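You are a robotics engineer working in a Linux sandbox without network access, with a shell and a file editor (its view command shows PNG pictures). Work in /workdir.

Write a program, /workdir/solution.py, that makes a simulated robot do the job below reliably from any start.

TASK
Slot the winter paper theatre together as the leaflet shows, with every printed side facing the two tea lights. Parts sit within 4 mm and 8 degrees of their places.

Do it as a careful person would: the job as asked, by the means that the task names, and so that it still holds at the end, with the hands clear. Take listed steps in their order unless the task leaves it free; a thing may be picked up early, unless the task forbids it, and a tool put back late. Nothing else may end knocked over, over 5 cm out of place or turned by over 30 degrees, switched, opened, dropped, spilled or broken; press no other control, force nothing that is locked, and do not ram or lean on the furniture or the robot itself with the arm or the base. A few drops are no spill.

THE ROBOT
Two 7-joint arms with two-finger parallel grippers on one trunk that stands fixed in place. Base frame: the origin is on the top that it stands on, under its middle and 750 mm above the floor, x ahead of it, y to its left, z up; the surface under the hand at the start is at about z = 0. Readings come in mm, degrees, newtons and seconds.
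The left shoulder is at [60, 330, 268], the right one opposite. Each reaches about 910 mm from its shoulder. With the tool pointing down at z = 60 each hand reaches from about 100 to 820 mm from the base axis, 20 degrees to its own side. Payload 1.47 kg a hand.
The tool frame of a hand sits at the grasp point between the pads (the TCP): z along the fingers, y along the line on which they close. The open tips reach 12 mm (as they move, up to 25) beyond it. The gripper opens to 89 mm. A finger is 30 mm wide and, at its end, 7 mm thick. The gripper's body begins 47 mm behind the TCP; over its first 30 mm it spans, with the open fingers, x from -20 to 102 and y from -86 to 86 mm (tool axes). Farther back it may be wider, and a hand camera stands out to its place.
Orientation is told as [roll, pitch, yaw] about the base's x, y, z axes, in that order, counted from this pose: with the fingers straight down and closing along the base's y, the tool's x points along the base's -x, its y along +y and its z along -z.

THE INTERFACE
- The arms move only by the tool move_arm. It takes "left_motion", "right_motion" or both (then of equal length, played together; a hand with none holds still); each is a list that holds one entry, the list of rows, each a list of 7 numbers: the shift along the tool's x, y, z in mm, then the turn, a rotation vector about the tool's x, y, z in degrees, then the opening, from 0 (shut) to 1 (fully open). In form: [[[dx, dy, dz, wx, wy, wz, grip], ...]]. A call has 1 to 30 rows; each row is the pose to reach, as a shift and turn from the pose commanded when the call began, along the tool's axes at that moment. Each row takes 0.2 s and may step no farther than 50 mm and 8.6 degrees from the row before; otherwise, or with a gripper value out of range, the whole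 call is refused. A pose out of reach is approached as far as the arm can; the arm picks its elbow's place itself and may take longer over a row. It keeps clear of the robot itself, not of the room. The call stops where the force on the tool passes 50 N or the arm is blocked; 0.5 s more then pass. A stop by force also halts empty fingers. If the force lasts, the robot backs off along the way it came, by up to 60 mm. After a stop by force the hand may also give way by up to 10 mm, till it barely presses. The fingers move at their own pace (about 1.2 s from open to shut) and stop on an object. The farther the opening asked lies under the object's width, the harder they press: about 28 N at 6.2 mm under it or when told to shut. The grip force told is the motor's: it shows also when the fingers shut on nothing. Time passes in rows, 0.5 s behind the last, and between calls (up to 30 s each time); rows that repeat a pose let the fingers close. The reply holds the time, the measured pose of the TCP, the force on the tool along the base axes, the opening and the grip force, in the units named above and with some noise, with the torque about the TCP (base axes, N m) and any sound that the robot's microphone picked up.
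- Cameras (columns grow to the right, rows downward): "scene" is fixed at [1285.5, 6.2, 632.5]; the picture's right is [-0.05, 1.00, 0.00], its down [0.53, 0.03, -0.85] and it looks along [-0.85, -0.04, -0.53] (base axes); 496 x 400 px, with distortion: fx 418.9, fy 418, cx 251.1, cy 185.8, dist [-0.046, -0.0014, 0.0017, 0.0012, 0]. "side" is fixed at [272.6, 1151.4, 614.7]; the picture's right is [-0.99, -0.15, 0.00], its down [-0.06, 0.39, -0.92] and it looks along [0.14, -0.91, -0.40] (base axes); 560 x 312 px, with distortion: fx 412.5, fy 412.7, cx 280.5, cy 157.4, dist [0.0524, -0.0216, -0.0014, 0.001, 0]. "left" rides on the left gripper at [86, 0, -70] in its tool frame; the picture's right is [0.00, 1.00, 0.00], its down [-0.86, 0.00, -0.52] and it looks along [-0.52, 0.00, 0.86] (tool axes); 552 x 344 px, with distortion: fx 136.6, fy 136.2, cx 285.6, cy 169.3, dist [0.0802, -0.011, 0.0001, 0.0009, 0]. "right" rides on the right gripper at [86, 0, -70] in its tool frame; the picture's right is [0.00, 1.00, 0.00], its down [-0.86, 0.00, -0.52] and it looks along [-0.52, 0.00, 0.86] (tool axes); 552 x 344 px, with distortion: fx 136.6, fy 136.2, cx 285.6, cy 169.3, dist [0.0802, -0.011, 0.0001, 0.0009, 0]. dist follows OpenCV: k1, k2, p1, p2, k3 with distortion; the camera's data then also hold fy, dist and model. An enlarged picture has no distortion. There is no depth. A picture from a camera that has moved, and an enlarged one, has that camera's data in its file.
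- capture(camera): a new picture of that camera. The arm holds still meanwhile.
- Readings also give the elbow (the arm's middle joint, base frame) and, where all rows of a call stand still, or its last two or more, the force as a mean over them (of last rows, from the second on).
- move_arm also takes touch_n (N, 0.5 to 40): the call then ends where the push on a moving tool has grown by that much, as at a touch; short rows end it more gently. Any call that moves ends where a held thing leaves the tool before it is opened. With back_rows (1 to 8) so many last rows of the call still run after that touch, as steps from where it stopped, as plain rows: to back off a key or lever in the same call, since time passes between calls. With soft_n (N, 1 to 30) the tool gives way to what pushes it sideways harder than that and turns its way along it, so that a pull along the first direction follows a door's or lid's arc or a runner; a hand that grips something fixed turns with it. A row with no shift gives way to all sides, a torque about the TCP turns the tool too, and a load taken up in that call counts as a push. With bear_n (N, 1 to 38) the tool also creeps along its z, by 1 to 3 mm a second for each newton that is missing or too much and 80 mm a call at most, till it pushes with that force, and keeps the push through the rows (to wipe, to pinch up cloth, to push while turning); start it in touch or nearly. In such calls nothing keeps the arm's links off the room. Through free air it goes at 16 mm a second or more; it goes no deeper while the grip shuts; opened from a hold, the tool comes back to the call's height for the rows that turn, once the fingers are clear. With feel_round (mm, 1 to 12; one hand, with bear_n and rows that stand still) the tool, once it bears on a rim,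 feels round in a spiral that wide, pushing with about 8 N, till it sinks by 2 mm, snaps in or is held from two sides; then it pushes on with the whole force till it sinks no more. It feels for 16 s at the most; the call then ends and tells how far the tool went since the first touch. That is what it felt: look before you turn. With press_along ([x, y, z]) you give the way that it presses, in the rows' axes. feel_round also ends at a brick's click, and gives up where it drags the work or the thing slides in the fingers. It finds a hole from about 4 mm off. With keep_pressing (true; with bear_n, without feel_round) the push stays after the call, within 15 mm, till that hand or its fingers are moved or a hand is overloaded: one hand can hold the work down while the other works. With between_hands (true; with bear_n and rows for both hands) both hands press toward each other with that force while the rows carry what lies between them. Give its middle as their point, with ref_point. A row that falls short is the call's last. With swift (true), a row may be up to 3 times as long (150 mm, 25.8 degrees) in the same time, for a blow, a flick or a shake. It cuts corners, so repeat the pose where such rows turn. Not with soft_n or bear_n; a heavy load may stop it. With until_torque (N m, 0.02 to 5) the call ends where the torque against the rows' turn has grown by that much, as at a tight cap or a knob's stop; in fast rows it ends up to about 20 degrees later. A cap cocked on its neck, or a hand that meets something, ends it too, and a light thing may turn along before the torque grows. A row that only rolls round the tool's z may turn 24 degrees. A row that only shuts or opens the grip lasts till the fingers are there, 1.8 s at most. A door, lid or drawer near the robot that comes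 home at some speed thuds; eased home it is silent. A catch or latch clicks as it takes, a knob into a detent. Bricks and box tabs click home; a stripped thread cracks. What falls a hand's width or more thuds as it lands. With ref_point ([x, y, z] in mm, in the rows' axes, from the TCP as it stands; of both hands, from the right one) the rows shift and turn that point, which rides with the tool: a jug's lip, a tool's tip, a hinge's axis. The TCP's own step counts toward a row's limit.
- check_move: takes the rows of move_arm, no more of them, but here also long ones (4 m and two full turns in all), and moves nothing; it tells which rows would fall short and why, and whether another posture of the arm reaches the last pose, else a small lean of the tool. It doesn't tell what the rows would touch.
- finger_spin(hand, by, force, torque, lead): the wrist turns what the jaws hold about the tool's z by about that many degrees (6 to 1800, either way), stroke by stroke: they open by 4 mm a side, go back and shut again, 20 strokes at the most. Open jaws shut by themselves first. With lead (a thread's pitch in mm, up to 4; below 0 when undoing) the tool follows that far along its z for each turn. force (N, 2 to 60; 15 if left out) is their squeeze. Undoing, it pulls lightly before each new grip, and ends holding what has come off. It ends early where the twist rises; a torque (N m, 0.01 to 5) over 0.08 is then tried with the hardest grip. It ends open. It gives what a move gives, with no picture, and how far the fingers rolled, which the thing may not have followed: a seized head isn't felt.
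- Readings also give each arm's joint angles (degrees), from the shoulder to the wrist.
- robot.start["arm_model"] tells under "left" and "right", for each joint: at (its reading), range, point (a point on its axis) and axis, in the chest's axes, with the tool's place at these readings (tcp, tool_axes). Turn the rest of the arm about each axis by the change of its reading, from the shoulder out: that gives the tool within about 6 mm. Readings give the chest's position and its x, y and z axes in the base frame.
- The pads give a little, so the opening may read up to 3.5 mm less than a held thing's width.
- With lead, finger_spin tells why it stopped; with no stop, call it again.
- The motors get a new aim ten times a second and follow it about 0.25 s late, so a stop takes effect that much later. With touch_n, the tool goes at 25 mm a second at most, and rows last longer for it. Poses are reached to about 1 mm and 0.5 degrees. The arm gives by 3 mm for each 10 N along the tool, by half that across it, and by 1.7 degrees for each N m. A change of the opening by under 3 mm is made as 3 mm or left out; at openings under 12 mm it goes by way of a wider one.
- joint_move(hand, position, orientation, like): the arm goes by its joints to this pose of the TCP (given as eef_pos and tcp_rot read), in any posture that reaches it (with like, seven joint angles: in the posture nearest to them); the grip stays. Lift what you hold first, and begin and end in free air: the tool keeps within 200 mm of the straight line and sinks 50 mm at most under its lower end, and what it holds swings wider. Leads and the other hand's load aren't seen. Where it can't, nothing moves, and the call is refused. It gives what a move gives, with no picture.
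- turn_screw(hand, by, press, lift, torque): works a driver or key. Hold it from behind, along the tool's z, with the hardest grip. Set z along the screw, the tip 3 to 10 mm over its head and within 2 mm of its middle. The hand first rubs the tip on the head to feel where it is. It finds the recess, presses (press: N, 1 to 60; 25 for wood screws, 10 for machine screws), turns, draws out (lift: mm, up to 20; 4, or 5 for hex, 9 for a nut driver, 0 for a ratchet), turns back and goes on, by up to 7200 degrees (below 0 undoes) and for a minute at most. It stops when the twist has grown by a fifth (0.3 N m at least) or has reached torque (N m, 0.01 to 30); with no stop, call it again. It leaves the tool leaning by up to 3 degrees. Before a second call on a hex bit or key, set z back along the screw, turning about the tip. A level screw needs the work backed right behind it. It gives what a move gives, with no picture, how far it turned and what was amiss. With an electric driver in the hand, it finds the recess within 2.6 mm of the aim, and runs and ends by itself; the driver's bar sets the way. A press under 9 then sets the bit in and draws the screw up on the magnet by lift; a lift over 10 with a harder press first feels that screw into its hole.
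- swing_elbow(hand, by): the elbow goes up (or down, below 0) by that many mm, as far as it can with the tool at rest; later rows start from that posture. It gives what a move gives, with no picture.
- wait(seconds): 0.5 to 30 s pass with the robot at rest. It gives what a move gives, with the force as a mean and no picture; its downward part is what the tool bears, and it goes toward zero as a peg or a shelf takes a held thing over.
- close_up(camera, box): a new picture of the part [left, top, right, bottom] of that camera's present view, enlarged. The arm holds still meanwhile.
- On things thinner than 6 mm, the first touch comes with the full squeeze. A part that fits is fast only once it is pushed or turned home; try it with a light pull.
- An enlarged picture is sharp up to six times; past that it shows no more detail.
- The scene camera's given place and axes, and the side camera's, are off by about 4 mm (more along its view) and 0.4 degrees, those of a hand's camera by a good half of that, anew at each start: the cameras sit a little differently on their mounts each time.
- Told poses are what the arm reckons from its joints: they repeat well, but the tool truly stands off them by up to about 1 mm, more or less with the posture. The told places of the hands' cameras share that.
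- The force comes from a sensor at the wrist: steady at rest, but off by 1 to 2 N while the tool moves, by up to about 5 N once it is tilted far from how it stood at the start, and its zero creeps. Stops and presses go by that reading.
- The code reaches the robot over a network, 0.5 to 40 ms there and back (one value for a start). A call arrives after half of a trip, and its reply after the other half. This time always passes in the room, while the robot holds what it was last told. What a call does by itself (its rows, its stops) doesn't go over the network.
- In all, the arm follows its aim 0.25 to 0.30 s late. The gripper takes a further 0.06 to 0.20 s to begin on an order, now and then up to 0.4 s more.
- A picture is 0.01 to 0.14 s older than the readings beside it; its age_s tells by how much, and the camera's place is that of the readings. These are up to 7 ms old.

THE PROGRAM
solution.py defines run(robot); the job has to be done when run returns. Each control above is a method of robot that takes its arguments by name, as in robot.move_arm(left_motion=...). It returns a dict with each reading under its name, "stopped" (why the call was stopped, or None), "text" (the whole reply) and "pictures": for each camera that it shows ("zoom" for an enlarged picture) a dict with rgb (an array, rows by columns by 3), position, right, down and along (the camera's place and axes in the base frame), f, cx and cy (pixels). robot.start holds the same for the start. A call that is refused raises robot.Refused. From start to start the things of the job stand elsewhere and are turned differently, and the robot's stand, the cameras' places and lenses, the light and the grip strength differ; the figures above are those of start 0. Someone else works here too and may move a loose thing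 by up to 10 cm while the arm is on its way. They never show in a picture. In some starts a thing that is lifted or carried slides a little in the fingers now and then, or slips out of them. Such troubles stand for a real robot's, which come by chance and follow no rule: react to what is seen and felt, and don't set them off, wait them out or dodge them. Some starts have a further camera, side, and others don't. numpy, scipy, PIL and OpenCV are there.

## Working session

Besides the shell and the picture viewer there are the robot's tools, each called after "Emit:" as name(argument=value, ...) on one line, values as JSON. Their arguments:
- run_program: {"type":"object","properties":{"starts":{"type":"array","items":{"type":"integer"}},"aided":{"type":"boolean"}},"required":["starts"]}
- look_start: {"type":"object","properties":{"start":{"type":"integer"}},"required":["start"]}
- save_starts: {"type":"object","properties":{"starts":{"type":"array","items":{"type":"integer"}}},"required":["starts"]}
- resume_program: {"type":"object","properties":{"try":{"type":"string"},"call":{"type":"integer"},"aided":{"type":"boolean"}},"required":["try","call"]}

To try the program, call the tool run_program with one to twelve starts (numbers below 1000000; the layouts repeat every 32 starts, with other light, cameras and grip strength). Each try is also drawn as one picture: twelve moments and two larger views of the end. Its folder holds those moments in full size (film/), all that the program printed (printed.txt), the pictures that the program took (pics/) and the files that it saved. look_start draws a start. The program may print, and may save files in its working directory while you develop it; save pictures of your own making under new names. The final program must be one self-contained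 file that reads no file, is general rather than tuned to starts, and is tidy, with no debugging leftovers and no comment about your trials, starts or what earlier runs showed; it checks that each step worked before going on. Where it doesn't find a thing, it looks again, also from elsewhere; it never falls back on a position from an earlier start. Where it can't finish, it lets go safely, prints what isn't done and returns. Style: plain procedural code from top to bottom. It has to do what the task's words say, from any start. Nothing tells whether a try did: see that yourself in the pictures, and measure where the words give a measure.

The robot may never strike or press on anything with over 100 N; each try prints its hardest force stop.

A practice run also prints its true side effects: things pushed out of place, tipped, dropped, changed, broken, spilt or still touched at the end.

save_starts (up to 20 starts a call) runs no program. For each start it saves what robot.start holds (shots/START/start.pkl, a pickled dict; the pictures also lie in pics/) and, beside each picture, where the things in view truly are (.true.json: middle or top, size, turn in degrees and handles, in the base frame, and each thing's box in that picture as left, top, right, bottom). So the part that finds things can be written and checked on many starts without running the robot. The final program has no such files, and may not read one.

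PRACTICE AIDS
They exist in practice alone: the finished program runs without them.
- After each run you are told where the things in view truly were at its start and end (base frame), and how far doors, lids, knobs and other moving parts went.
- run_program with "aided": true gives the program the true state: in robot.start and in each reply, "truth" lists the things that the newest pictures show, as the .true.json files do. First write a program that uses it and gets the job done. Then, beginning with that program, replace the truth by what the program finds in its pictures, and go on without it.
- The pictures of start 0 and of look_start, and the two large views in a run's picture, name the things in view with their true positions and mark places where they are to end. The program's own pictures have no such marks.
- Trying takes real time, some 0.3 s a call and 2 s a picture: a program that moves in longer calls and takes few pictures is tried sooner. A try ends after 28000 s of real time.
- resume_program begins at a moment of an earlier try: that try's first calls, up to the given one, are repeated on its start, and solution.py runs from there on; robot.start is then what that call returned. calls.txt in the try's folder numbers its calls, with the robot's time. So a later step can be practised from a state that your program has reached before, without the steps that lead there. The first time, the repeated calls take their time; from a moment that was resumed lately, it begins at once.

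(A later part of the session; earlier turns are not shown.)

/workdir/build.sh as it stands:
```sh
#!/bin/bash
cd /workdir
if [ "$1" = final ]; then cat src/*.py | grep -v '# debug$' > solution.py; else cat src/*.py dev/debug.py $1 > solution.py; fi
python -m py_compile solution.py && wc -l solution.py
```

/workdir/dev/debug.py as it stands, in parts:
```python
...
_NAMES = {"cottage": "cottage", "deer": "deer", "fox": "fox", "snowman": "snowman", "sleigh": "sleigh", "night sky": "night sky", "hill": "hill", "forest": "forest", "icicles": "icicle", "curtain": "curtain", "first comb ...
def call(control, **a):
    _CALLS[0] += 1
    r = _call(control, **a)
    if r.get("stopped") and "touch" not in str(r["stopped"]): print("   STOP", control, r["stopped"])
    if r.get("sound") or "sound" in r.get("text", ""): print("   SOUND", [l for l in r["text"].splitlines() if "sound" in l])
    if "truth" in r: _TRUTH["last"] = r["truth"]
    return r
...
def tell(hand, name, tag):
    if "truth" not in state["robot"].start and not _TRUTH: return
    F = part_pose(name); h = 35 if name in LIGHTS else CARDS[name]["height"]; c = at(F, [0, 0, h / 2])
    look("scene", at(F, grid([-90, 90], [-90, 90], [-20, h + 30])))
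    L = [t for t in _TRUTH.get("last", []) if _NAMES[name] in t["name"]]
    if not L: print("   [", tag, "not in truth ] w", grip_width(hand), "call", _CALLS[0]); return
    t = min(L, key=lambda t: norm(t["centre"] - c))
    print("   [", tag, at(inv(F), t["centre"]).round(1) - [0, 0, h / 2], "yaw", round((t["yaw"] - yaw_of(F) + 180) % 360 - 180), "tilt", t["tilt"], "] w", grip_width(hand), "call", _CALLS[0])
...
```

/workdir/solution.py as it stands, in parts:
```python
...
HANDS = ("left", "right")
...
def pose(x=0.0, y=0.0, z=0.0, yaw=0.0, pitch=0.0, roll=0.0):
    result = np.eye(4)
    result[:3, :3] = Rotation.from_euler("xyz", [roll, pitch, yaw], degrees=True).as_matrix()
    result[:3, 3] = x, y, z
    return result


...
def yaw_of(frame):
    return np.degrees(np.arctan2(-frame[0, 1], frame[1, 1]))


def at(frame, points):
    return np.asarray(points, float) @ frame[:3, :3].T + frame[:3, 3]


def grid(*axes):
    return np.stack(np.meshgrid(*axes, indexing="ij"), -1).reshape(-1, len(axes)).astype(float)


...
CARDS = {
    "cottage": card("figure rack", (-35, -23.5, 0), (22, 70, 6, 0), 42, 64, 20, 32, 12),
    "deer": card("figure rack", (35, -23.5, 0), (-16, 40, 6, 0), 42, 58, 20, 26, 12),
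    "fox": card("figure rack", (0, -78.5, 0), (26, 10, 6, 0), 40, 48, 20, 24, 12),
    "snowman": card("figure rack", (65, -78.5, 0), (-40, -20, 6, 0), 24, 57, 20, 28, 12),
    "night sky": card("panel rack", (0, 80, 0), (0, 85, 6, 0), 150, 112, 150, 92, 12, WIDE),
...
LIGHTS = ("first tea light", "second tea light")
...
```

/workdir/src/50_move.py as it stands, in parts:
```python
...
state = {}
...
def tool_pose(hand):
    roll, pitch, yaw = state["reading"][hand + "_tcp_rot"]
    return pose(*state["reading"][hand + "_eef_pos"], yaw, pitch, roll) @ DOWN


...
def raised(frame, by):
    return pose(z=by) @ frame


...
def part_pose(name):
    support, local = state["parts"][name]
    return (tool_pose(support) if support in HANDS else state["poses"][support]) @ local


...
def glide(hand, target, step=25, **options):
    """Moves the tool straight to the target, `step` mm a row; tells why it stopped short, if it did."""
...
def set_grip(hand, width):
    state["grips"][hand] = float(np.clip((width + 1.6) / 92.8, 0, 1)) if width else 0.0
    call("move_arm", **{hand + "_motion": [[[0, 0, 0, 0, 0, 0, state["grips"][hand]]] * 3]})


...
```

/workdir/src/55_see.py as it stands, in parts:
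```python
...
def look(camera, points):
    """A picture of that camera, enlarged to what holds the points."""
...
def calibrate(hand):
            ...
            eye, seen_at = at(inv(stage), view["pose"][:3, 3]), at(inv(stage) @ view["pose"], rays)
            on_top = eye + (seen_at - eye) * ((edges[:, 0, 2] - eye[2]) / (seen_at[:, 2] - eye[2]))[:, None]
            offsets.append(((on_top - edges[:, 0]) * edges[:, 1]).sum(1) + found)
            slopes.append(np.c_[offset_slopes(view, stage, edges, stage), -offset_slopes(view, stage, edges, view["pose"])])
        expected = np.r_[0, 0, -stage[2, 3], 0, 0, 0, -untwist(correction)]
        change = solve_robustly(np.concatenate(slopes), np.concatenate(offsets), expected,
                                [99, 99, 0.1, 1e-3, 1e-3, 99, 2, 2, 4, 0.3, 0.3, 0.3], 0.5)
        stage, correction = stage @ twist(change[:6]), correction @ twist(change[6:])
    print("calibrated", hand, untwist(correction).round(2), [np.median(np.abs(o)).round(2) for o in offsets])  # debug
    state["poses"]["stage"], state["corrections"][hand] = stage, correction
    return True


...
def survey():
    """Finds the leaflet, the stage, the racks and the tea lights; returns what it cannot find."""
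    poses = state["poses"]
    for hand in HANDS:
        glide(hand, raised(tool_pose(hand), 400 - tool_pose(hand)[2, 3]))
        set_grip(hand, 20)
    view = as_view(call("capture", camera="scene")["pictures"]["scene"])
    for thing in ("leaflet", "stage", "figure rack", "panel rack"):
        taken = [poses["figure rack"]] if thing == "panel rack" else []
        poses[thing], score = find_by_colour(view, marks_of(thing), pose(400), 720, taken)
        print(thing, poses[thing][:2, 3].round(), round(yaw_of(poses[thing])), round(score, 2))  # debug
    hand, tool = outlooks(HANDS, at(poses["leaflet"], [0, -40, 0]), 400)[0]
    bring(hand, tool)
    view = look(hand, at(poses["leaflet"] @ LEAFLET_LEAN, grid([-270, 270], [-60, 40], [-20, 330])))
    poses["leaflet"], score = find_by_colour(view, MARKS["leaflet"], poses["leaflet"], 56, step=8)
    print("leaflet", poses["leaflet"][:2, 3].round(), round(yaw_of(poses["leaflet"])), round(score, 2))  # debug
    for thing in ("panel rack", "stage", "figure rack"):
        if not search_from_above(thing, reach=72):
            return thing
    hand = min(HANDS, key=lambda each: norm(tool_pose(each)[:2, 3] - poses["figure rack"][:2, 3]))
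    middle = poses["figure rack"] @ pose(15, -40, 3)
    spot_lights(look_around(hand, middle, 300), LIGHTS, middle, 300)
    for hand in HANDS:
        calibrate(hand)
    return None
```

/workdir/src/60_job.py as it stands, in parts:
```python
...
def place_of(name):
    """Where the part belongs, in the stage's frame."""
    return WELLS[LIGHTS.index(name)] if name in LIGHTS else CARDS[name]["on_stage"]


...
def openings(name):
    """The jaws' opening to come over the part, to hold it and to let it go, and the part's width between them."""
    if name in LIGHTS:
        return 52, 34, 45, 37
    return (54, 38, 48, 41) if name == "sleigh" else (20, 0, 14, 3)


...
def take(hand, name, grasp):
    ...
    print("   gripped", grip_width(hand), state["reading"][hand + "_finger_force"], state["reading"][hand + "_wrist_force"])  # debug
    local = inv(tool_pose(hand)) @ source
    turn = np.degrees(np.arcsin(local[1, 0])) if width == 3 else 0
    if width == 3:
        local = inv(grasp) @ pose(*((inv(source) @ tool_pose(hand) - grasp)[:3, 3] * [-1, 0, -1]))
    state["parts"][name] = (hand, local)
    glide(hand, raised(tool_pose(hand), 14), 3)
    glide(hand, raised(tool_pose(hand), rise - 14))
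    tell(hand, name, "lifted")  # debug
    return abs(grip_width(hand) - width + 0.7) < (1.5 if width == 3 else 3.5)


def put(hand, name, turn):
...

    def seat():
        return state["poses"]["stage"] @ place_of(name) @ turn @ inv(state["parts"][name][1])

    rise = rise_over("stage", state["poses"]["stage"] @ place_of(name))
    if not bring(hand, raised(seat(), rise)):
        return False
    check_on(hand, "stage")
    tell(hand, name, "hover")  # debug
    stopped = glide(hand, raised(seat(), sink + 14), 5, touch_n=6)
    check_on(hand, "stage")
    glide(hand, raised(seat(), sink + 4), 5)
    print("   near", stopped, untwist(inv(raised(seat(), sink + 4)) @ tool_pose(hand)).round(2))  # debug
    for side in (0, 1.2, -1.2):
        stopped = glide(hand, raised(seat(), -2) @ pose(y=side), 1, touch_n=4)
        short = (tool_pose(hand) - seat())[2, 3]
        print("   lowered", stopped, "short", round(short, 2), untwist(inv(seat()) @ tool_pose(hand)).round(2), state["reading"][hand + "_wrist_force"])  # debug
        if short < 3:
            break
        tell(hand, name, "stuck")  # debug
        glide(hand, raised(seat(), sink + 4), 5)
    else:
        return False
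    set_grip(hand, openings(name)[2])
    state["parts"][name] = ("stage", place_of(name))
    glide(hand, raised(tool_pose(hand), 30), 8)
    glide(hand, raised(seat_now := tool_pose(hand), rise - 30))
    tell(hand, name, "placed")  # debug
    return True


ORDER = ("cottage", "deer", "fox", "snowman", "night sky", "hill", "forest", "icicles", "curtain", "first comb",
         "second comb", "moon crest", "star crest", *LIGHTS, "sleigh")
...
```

```bash
cd /workdir && wc -l src/*; grep -v 'STOP move_arm' runs/012_start3/printed.txt | sed 's/stopped in row \([0-9]*\).*tool got/row \1/' | head -175
```

```text
   12 src/10_head.py
   89 src/20_geom.py
   29 src/22_kit.py
   40 src/25_look.py
   33 src/30_find.py
   98 src/32_fit.py
   96 src/40_arm.py
  155 src/50_move.py
  224 src/55_see.py
  174 src/60_job.py
  950 total
leaflet [324.  26.] 89 0.86
stage [494.  12.] 84 0.79
figure rack [484. 284.] 98 0.6
panel rack [ 540. -388.] 80 0.42
   route left 2 [-38. -25.   0. 114.  -0.  91. -38.] 20
   route right 2 [ 43.   0.   0.  88.  -0.  91. -96.] 20
leaflet [330.  11.] 88 0.67
   route right 2 [ -7.  -8.   0. 104.  -0.  84.  -0.] 20
   recognise panel rack [-0.  0.  1.] 0.51
   measure panel rack [0.2  0.38 0.28 0.03] z 0.28 0.67 0.86 175
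   route right 2 [-38. -25.   0. 114.  -0.  91. -38.] 20
   route left 3 [36.  2.  0. 93. -0. 85.  0.] 20
   recognise stage [-15.   0. 179.] 0.96
   measure stage [-0.15  0.26  1.24  0.13] z 1.24 0.93 0.96 850
   route left 2 [   1.   -5.    0.  100.   -0.   84. -125.] 20
   recognise figure rack [-6.  3.  3.] 0.79
   measure figure rack [-0.01  0.08  1.51 -0.17] z 1.51 0.69 0.93 224
   light first tea light [625. 270.   5.] 0.7
   light second tea light [473. 407.   5.] 0.67
   route left 2 [ 37.  14.   0. 100.  -0.  65. 150.] 20
   measure stage [-2.06  2.76 -0.07  0.04] z 1.18 0.98 0.98 836
   route left 2 [ 37.  14.   0. 100.  -0.  65.  75.] 20
   measure stage [ 2.11 -0.88  0.02 -0.02] z 1.2 0.98 0.98 842
   route left 2 [ 37.  14.   0. 100.  -0.  65.   0.] 20
   measure stage [-0.63 -1.9   0.03  0.  ] z 1.23 0.98 0.97 834
   route left 2 [ 37.  14.   0. 100.  -0.  65. -75.] 20
   measure stage [-2.14  0.11 -0.    0.01] z 1.23 0.98 0.95 839
   route left 2 [  37.   14.    0.  100.   -0.   65. -150.] 20
   measure stage [-0.5   1.78  0.1  -0.06] z 1.33 0.97 0.98 850
   route left 2 [  43.    6.    0.  107.   -0.   66. -144.] 20
   measure stage [-0.28  0.37 -0.41 -0.01] z 0.92 0.95 0.92 773
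calibrated left [-0.27 -1.24  0.92 -0.01 -0.23 -0.03] [np.float64(0.19), np.float64(0.23), np.float64(0.21), np.float64(0.2), np.float64(0.23), np.float64(0.29)]
   route left 3 [-38. -25.   0. 114.  -0.  91. -38.] 20
   route right 3 [  38.   15.    0.   99.   -0.   66. -150.] 20
   measure stage [-0.28  0.47 -0.61  0.2 ] z -0.61 0.99 0.97 840
   route right 2 [ 38.  15.   0.  99.  -0.  66. -75.] 20
   measure stage [-0.45 -1.21 -0.05  0.02] z -0.66 1.0 0.97 836
   route right 2 [38. 15.  0. 99. -0. 66. -0.] 20
   measure stage [-1.49  0.25 -0.25  0.01] z -0.91 1.0 0.96 845
   route right 2 [38. 15.  0. 99. -0. 66. 75.] 20
   measure stage [0.24 0.96 0.1  0.  ] z -0.81 0.99 0.97 837
   route right 2 [ 38.  15.   0.  99.  -0.  66. 150.] 20
   measure stage [ 0.85  0.8   0.01 -0.04] z -0.8 0.99 0.97 840
   route right 2 [ 32.   7.   0. 106.  -0.  67. 144.] 20
   measure stage [-0.2  -0.04 -0.36 -0.02] z -1.15 0.99 0.96 783
calibrated right [ 0.77 -0.22 -0.93 -0.11  0.05  0.01] [np.float64(0.15), np.float64(0.14), np.float64(0.19), np.float64(0.16), np.float64(0.16), np.float64(0.14)]
== cottage call 63 t 101.1
cottage left comfort 52 grasp [  0.   0.  57.   0.   0. 180.] turn 0
   route right 3 [-38. -25.   0. 114.  -0.  91. -38.] 20
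   route left 2 [ 11.   4.   0. 126.  -0.  49. 109.] 20
   measure figure rack [-0.91 -1.3  -1.18 -0.06] z 0.34 0.84 0.91 137
   measure figure rack [-0.01 -0.13  0.03 -0.  ] z 0.37 0.91 0.9 110
   at grasp [ 0.29 -0.24 -0.29  0.1   0.2  -0.03]
   gripped 2.9 24.8 [0.0, 0.2, 0.1]
   [ lifted [-0.5 -1.1 -0.5] yaw 0 tilt 0 ] w 2.9 call 77
   route left 2 [ 35.  34.   0.  88.  -0.  58. -61.] 20
   measure stage [ 0.91 -0.15  0.34 -0.25] z 0.34 0.97 0.97 717
   [ hover [ 0.2  0.9 -0.4] yaw 0 tilt 0 ] w 2.9 call 81
   measure stage [-0.17  0.14 -0.19  0.01] z 0.15 0.96 0.92 660
   near None [ 0.35 -0.02 -0.22  0.    0.1  -0.37]
   lowered None short 0.22 [ 0.23 -0.21 -0.22  0.1   0.2   0.13] [-0.2, -0.3, 3.3]
   [ placed [ 0.2  1.5 -0.2] yaw 0 tilt 0 ] w 14.7 call 89
== deer call 89 t 142.0
deer left comfort 48 grasp [  0.   0.  51.   0.   0. 180.] turn 0
   route left 2 [  2.   3.   0. 131.  -0.  47. 100.] 20
   measure figure rack [-0.48  0.04 -0.18  0.11] z 0.19 0.87 0.9 112
   measure figure rack [ 0.36 -0.13 -0.34 -0.08] z -0.15 0.89 0.87 99
   at grasp [-0.48  0.46 -0.11 -0.   -0.   -0.3 ]
   gripped 2.9 25.4 [-0.2, -0.3, 0.5]
   [ lifted [-1.8 -0.6 -0.1] yaw 0 tilt 0 ] w 2.9 call 100
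   route left 2 [ 33.  24.   0. 100.  -0.  56. -63.] 20
   measure stage [ 0.14 -0.18  0.    0.05] z 0.16 0.98 0.93 776
   [ hover [-2.1  0.9 -0.2] yaw 0 tilt 0 ] w 2.9 call 104
   measure stage [ 0.07 -0.07  0.09  0.07] z 0.24 0.97 0.9 675
   near None [ 0.24  0.17 -0.41 -0.1  -0.2  -0.16]
   lowered row 20 short -0.39 [ 0.3  -0.14  0.39 -0.1  -0.2  -0.16] [0.3, -0.3, 1.0]
   [ placed [-1.9  1.2 -0.2] yaw 0 tilt 0 ] w 14.7 call 112
== fox call 112 t 177.8
fox left comfort 57 grasp [  0.   0.  49.   0.   0. 180.] turn 0
   route left 2 [  5.  14.   0. 117.  -0.  49. 103.] 20
   measure figure rack [ 0.19 -0.89  0.77 -0.05] z 0.62 0.87 0.94 144
   measure figure rack [-0.35  0.03 -0.1   0.01] z 0.53 0.89 0.93 123
   at grasp [ 0.14  0.23 -0.03 -0.3   0.1   0.06]
   gripped 2.9 25.7 [-0.5, -0.3, 0.1]
   [ lifted [ 4.3 -0.5  0.1] yaw 0 tilt 0 ] w 2.9 call 123
   route left 2 [ 39.  23.   0. 102.  -0.  55. -58.] 20
   measure stage [-0.41  0.17 -0.41  0.01] z -0.16 0.97 0.91 650
   [ hover [3.1 1.  0.1] yaw 0 tilt 0 ] w 2.9 call 127
   measure stage [-0.15 -0.27  0.25  0.01] z 0.08 0.96 0.88 508
   near None [ 0.04 -0.09 -0.04 -0.1   0.   -0.24]
   lowered row 20 short 0.24 [ 0.05  0.   -0.24 -0.1  -0.    0.26] [-0.3, -0.6, 0.8]
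   [ placed [ 3.2  1.1 -0.1] yaw -1 tilt 0 ] w 14.7 call 135
== snowman call 135 t 212.9
snowman left comfort 56 grasp [  0.   0.  53.   0.   0. 180.] turn 0
   route left 2 [ -3.  11.   0. 119.  -0.  49.  96.] 20
   measure figure rack [-0.11 -0.44 -0.39  0.01] z 0.14 0.87 0.95 146
   measure figure rack [-0.02 -0.23  0.13  0.04] z 0.27 0.87 0.87 113
   at grasp [-0.68 -0.04  0.11  0.4   0.1   0.11]
   gripped 2.9 25.4 [0.0, -0.3, 0.4]
   [ lifted [ 0.5 -0.8 -0.2] yaw 0 tilt 0 ] w 2.9 call 146
   route left 2 [ 34.  12.   0. 117.  -0.  51. -62.] 20
   measure stage [ 0.11 -0.18 -0.19  0.01] z -0.11 0.99 0.86 689
   [ hover [ 0.1  0.6 -0.7] yaw 0 tilt 0 ] w 2.9 call 150
   measure stage [-0.62  0.2   0.15 -0.03] z 0.03 0.97 0.84 554
   near None [-0.13  0.44 -0.14 -0.2  -0.1  -0.16]
   lowered row 20 short 0.24 [ 0.13  0.11 -0.24 -0.2  -0.1  -0.16] [-0.2, -0.5, 0.6]
   [ placed [-0.4  0.4  0.5] yaw 0 tilt 0 ] w 14.7 call 158
== night sky call 158 t 248.2
night sky right comfort 67 grasp [  0.   0. 117.   0.   0.   0.] turn 0
   route left 3 [-38. -25.   0. 114.  -0.  91. -38.] 20
   route right 2 [ -7. -13.   0. 127.  -0.  66.  93.] 20
   measure panel rack [-1.36  0.38  0.22  0.06] z 0.5 0.89 0.85 181
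   measure panel rack [ 0.37  0.25 -0.14 -0.02] z 0.36 0.92 0.92 130
   at grasp [0.21 0.37 0.1  0.   0.   0.12]
   gripped 2.9 24.7 [-0.4, 0.2, -0.2]
   [ lifted [-1.2  0.6 -0.8] yaw 0 tilt 0 ] w 2.9 call 172
   route right 2 [ 32.  29.   0.  81.  -0.  70. -52.] 15
   measure stage [-1.58 -0.45 -0.23  0.3 ] z -0.2 0.98 0.91 605
   [ hover [0.6 0.3 0.2] yaw 0 tilt 0 ] w 2.9 call 176
   measure stage [ 0.51 -0.21 -0.13  0.  ] z -0.33 0.97 0.89 550
   near None [ 0.81 -0.18 -0.68 -0.2  -0.1  -0.25]
   lowered row 20 short 0.58 [ 0.15  0.29 -0.58 -0.    0.1  -0.15] [-0.7, 0.1, 0.7]
   [ placed [-0.1  2.8  0.3] yaw 0 tilt 3 ] w 14.7 call 184
== hill call 184 t 289.3
hill right comfort 79 grasp [  0.   0. 117.   0.   0.   0.] turn 0
   route right 2 [ -7.  10.   0. 101.  -0.  69.  92.] 20
   measure panel rack [-0.58  0.27  0.09  0.01] z 0.44 0.85 0.82 201
   measure panel rack [ 0.14 -0.36 -0.1   0.01] z 0.34 0.92 0.7 90
   at grasp [-0.3   0.4  -0.02 -0.   -0.2  -0.06]
   gripped 2.9 24.7 [-0.8, 0.3, -0.1]
   [ lifted [-0.9  0.  -0.4] yaw 0 tilt 0 ] w 2.9 call 195
   route right 3 [ 34.  23.   0.  83.  -0.  74. -50.] 20
   measure stage [-1.11  0.23  0.15  0.24] z -0.18 0.99 0.89 496
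   [ hover [ 0.5  0.9 -0.1] yaw 0 tilt 0 ] w 2.9 call 200
   measure stage [ 0.39 -0.24  0.01 -0.06] z -0.17 0.98 0.89 456
   near None [ 0.2   0.39  0.19  0.1  -0.   -0.17]
   lowered row 19 short 0.51 [ 0.31  0.48 -0.51 -0.1  -0.1  -0.07] [-1.1, 0.0, 0.2]
   [ placed [1.1 0.7 0.2] yaw 0 tilt 0 ] w 14.7 call 208
== forest call 208 t 327.7
forest right comfort 70 grasp [  0.   0. 117.   0.   0.   0.] turn 0
   route right 2 [ -7.  -5.   0. 119.  -0.  66.  93.] 20
   measure panel rack [-0.02  0.2   0.36  0.01] z 0.7 0.83 0.79 242
   measure panel rack [ 0.48 -0.14 -0.04  0.  ] z 0.65 0.89 0.85 178
   at grasp [-0.26 -0.19 -0.11  0.    0.    0.06]
   gripped 2.9 24.8 [-0.9, 0.2, -0.1]
   [ lifted [-1.2 -0.  -1. ] yaw 0 tilt 0 ] w 2.9 call 219
   route right 3 [ 36.  18.   0.  89.  -0.  72. -48.] 20
   measure stage [-0.95  0.1   0.01  0.11] z -0.16 0.99 0.96 411
   [ hover [ 0.4  0.7 -0.9] yaw 0 tilt 0 ] w 2.9 call 224
   measure stage [ 0.71 -0.38 -0.09  0.03] z -0.26 0.98 0.93 361
   near None [ 0.35  0.37  0.29 -0.    0.1   0.17]
   lowered row 8 short 12.01 [  0.47   0.56 -12.01  -0.     0.1   -0.23] [-1.1, 0.4, 0.0]
   [ stuck [-0.   0.1 -0.8] yaw -1 tilt 0 ] w 2.9 call 229
   lowered row 19 short 1.31 [ 0.02  1.11 -1.31  0.2  -0.1  -0.03] [-0.9, 0.5, 0.1]
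   [ placed [1.1 3.8 0.3] yaw 0 tilt 3 ] w 14.7 call 235
== icicles call 235 t 371.1
icicles right comfort 83 grasp [  0.   0. 117.   0.   0.   0.] turn 0
   route right 2 [-8. 18.  0. 90. -0. 72. 92.] 20
   measure panel rack [-0.5  -0.01  0.16  0.04] z 0.81 0.86 0.88 285
   measure panel rack [ 0.11  0.18 -0.38 -0.02] z 0.43 0.91 0.85 212
   at grasp [-0.05  0.08  0.27  0.    0.2  -0.03]
   gripped 2.9 25.6 [-0.9, 0.4, 0.0]
   [ lifted [-0.9 -0.1  0.2] yaw 0 tilt 0 ] w 2.9 call 246
   route right 3 [ 38.  14.   0.  96.  -0.  71. -46.] 20
   measure stage [-0.62  0.44  0.19  0.02] z -0.06 0.98 0.86 300
   [ hover [0.6 0.7 0. ] yaw 0 tilt 0 ] w 2.9 call 251
   measure stage [ 0.03 -0.06  0.18 -0.03] z 0.12 0.99 0.93 275
   near None [-0.52  0.16 -0.21 -0.1  -0.2   0.06]
   lowered row 20 short 0.11 [-0.02  0.11 -0.11  0.1   0.2  -0.34] [-0.7, 0.2, 0.1]
   [ placed [ 0.6  3.2 -0.1] yaw 0 tilt 3 ] w 14.7 call 259
== curtain call 259 t 409.2
curtain right comfort 74 grasp [  0.   0. 117.   0.   0.   0.] turn 0
   route right 2 [ -7.   2.   0. 110.  -0.  67.  92.] 20
   measure panel rack [ 0.04 -0.24  0.36  0.02] z 0.79 0.84 0.88 333
   measure panel rack [ 0.33 -0.17 -0.2  -0.01] z 0.59 0.91 0.91 250
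```

View /workdir/runs/012_start3/film.png

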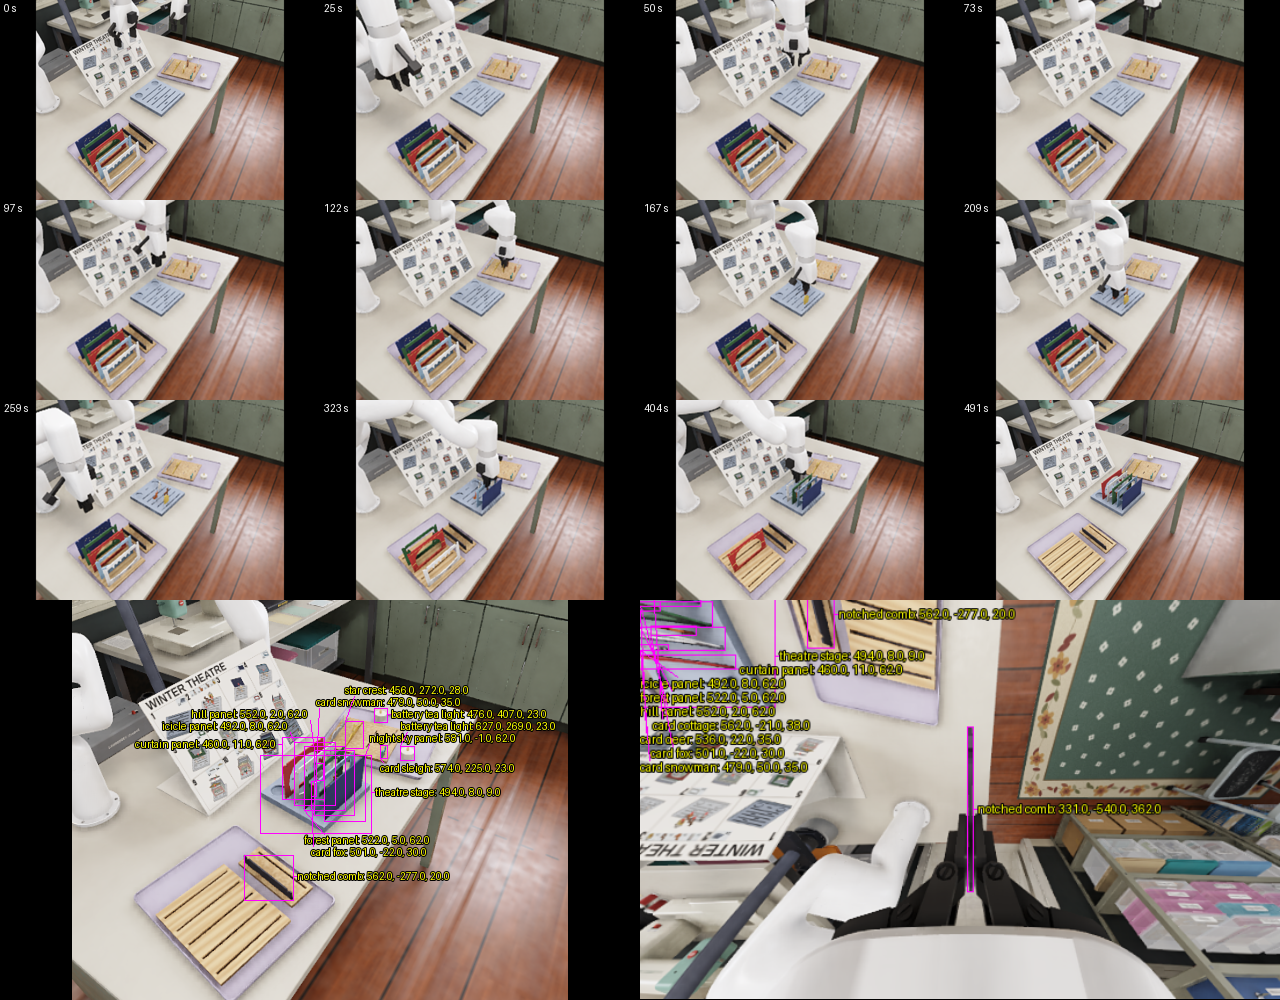

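```bash
cd /workdir
python - <<'E'
s=open('/workdir/src/60_job.py').read()
s=s.replace('''        return state["poses"]["stage"] @ place_of(name) @ turn @ inv(state["parts"][name][1])
''','''        return state["poses"]["stage"] @ pose(y=lean) @ place_of(name) @ turn @ inv(state["parts"][name][1])
''')
s=s.replace('''    def seat():''','''    lean = 5 if name == "first comb" else 0
    if name in ("second comb", "moon crest", "star crest"): lean = true_lean()

    def seat():''')
s=s.replace('''    set_grip(hand, openings(name)[2])
    state["parts"][name] = ("stage", place_of(name))
''','''    if lean:
        glide(hand, pose(*state["poses"]["stage"][:3, 1] * -lean) @ tool_pose(hand), 1)
        leans()  # debug
    set_grip(hand, openings(name)[2])
    state["parts"][name] = ("stage", place_of(name))
    if name in PANELS:
        glide(hand, pose(*state["poses"]["stage"][:3, 1] * 10) @ tool_pose(hand), 1)
''')
s=s.replace('''    tell(hand, name, "placed")  # debug
''','''    tell(hand, name, "placed")  # debug
    leans()  # debug
''')
s=s.replace('''    for side in (0, 1.2, -1.2):
        stopped = glide(hand, raised(seat(), -2) @ pose(y=side), 1, touch_n=4)''','''    own(hand, name, "near")  # debug
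    for along, side in ((0, 0), (0, 1.2), (0, -1.2), (1.5, 0), (-1.5, 0)):
        glide(hand, raised(seat(), sink + 4) @ pose(along, side), 5) if along or side else None
        stopped = glide(hand, raised(seat(), -2) @ pose(along, side), 1, touch_n=4)''')
s=s.replace('''    tell(hand, name, "lifted")  # debug
''','''    tell(hand, name, "lifted")  # debug
    own(hand, name, "lifted")  # debug
''')
s=s.replace('"   lowered", stopped,','"   lowered", str(stopped)[:17],').replace('"   near", stopped,','"   near", str(stopped)[:17],')
s=s.replace('ORDER = (','PANELS = ("night sky", "hill", "forest", "icicles", "curtain")\nORDER = (')
open('/workdir/src/60_job.py','w').write(s)
s=open('/workdir/dev/debug.py').read()
s=s.replace('"touch" not in str(r["stopped"])','"as much as was asked" not in str(r["stopped"])')
s+='''
def _stage_truth():
    look("scene", at(state["poses"]["stage"], grid([-110, 110], [-110, 110], [0, 170])))
    T = _TRUTH.get("last", []); s = [t for t in T if "stage" in t["name"]]
    if not s: return {}
    F = pose(*s[0]["centre"][:2], 0, yaw_of(state["poses"]["stage"])); out = {}
    for n in ORDER:
        if state["parts"].get(n, ("",))[0] in ("stage",) + HANDS:
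            c = at(place_of(n), [0, 0, (35 if n in LIGHTS else CARDS[n]["height"]) / 2]); L = [t for t in T if _NAMES[n] in t["name"]]
            if L:
                t = min(L, key=lambda t: norm(at(inv(F), t["centre"]) - c)); out[n] = (at(inv(F), t["centre"]) - c, t["tilt"])
    return out
def leans():
    if not _TRUTH: return
    print("   leans", " ".join(f"{n.replace(' ', '')[:6]}:{d[1]:.1f}/{t}" for n, (d, t) in _stage_truth().items() if n in ORDER[4:]))
def true_lean():
    T = _stage_truth(); return float(T["first comb"][0][1]) if "first comb" in T else 0
_PICS = []
def keep(tag, view, **more):
    _pk.dump(dict(tag=tag, view={**view, "rgb": view["rgb"].astype(np.uint8)}, state={k: state[k] for k in ("poses", "parts", "grips", "corrections")}, reading={k: v for k, v in state["reading"].items() if k not in ("pictures", "truth")}, truth=_TRUTH.get("last"), **more), open(f"v{_CALLS[0]:04d}_{tag.replace(' ', '_')}.pkl", "wb"))
def own(hand, name, tag):
    F = part_pose(name); w = 22 if name in LIGHTS else CARDS[name]["width"] / 2; h = 35 if name in LIGHTS else CARDS[name]["height"]
    keep(f"{name}_{tag}", look(hand, at(F, grid([-w - 8, w + 8], [-10, 10], [-10, h]))), hand=hand, name=name)
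_measure = measure
def measure(view, thing, reach):
    keep("m_" + thing, view); return _measure(view, thing, reach)
'''
open('/workdir/dev/debug.py','w').write(s)
s=open('/workdir/src/55_see.py').read()
s=s.replace('''    print("leaflet", poses''','''    keep("leaflet", view)  # debug
    print("leaflet", poses''').replace("[np.median(np.abs(o)).round(2) for o in offsets]","np.array([np.median(np.abs(o)) for o in offsets])")
open('/workdir/src/55_see.py','w').write(s)
E
sed -i '/print("   route"/d' src/50_move.py; ./build.sh
```

```text
1018 solution.py
```

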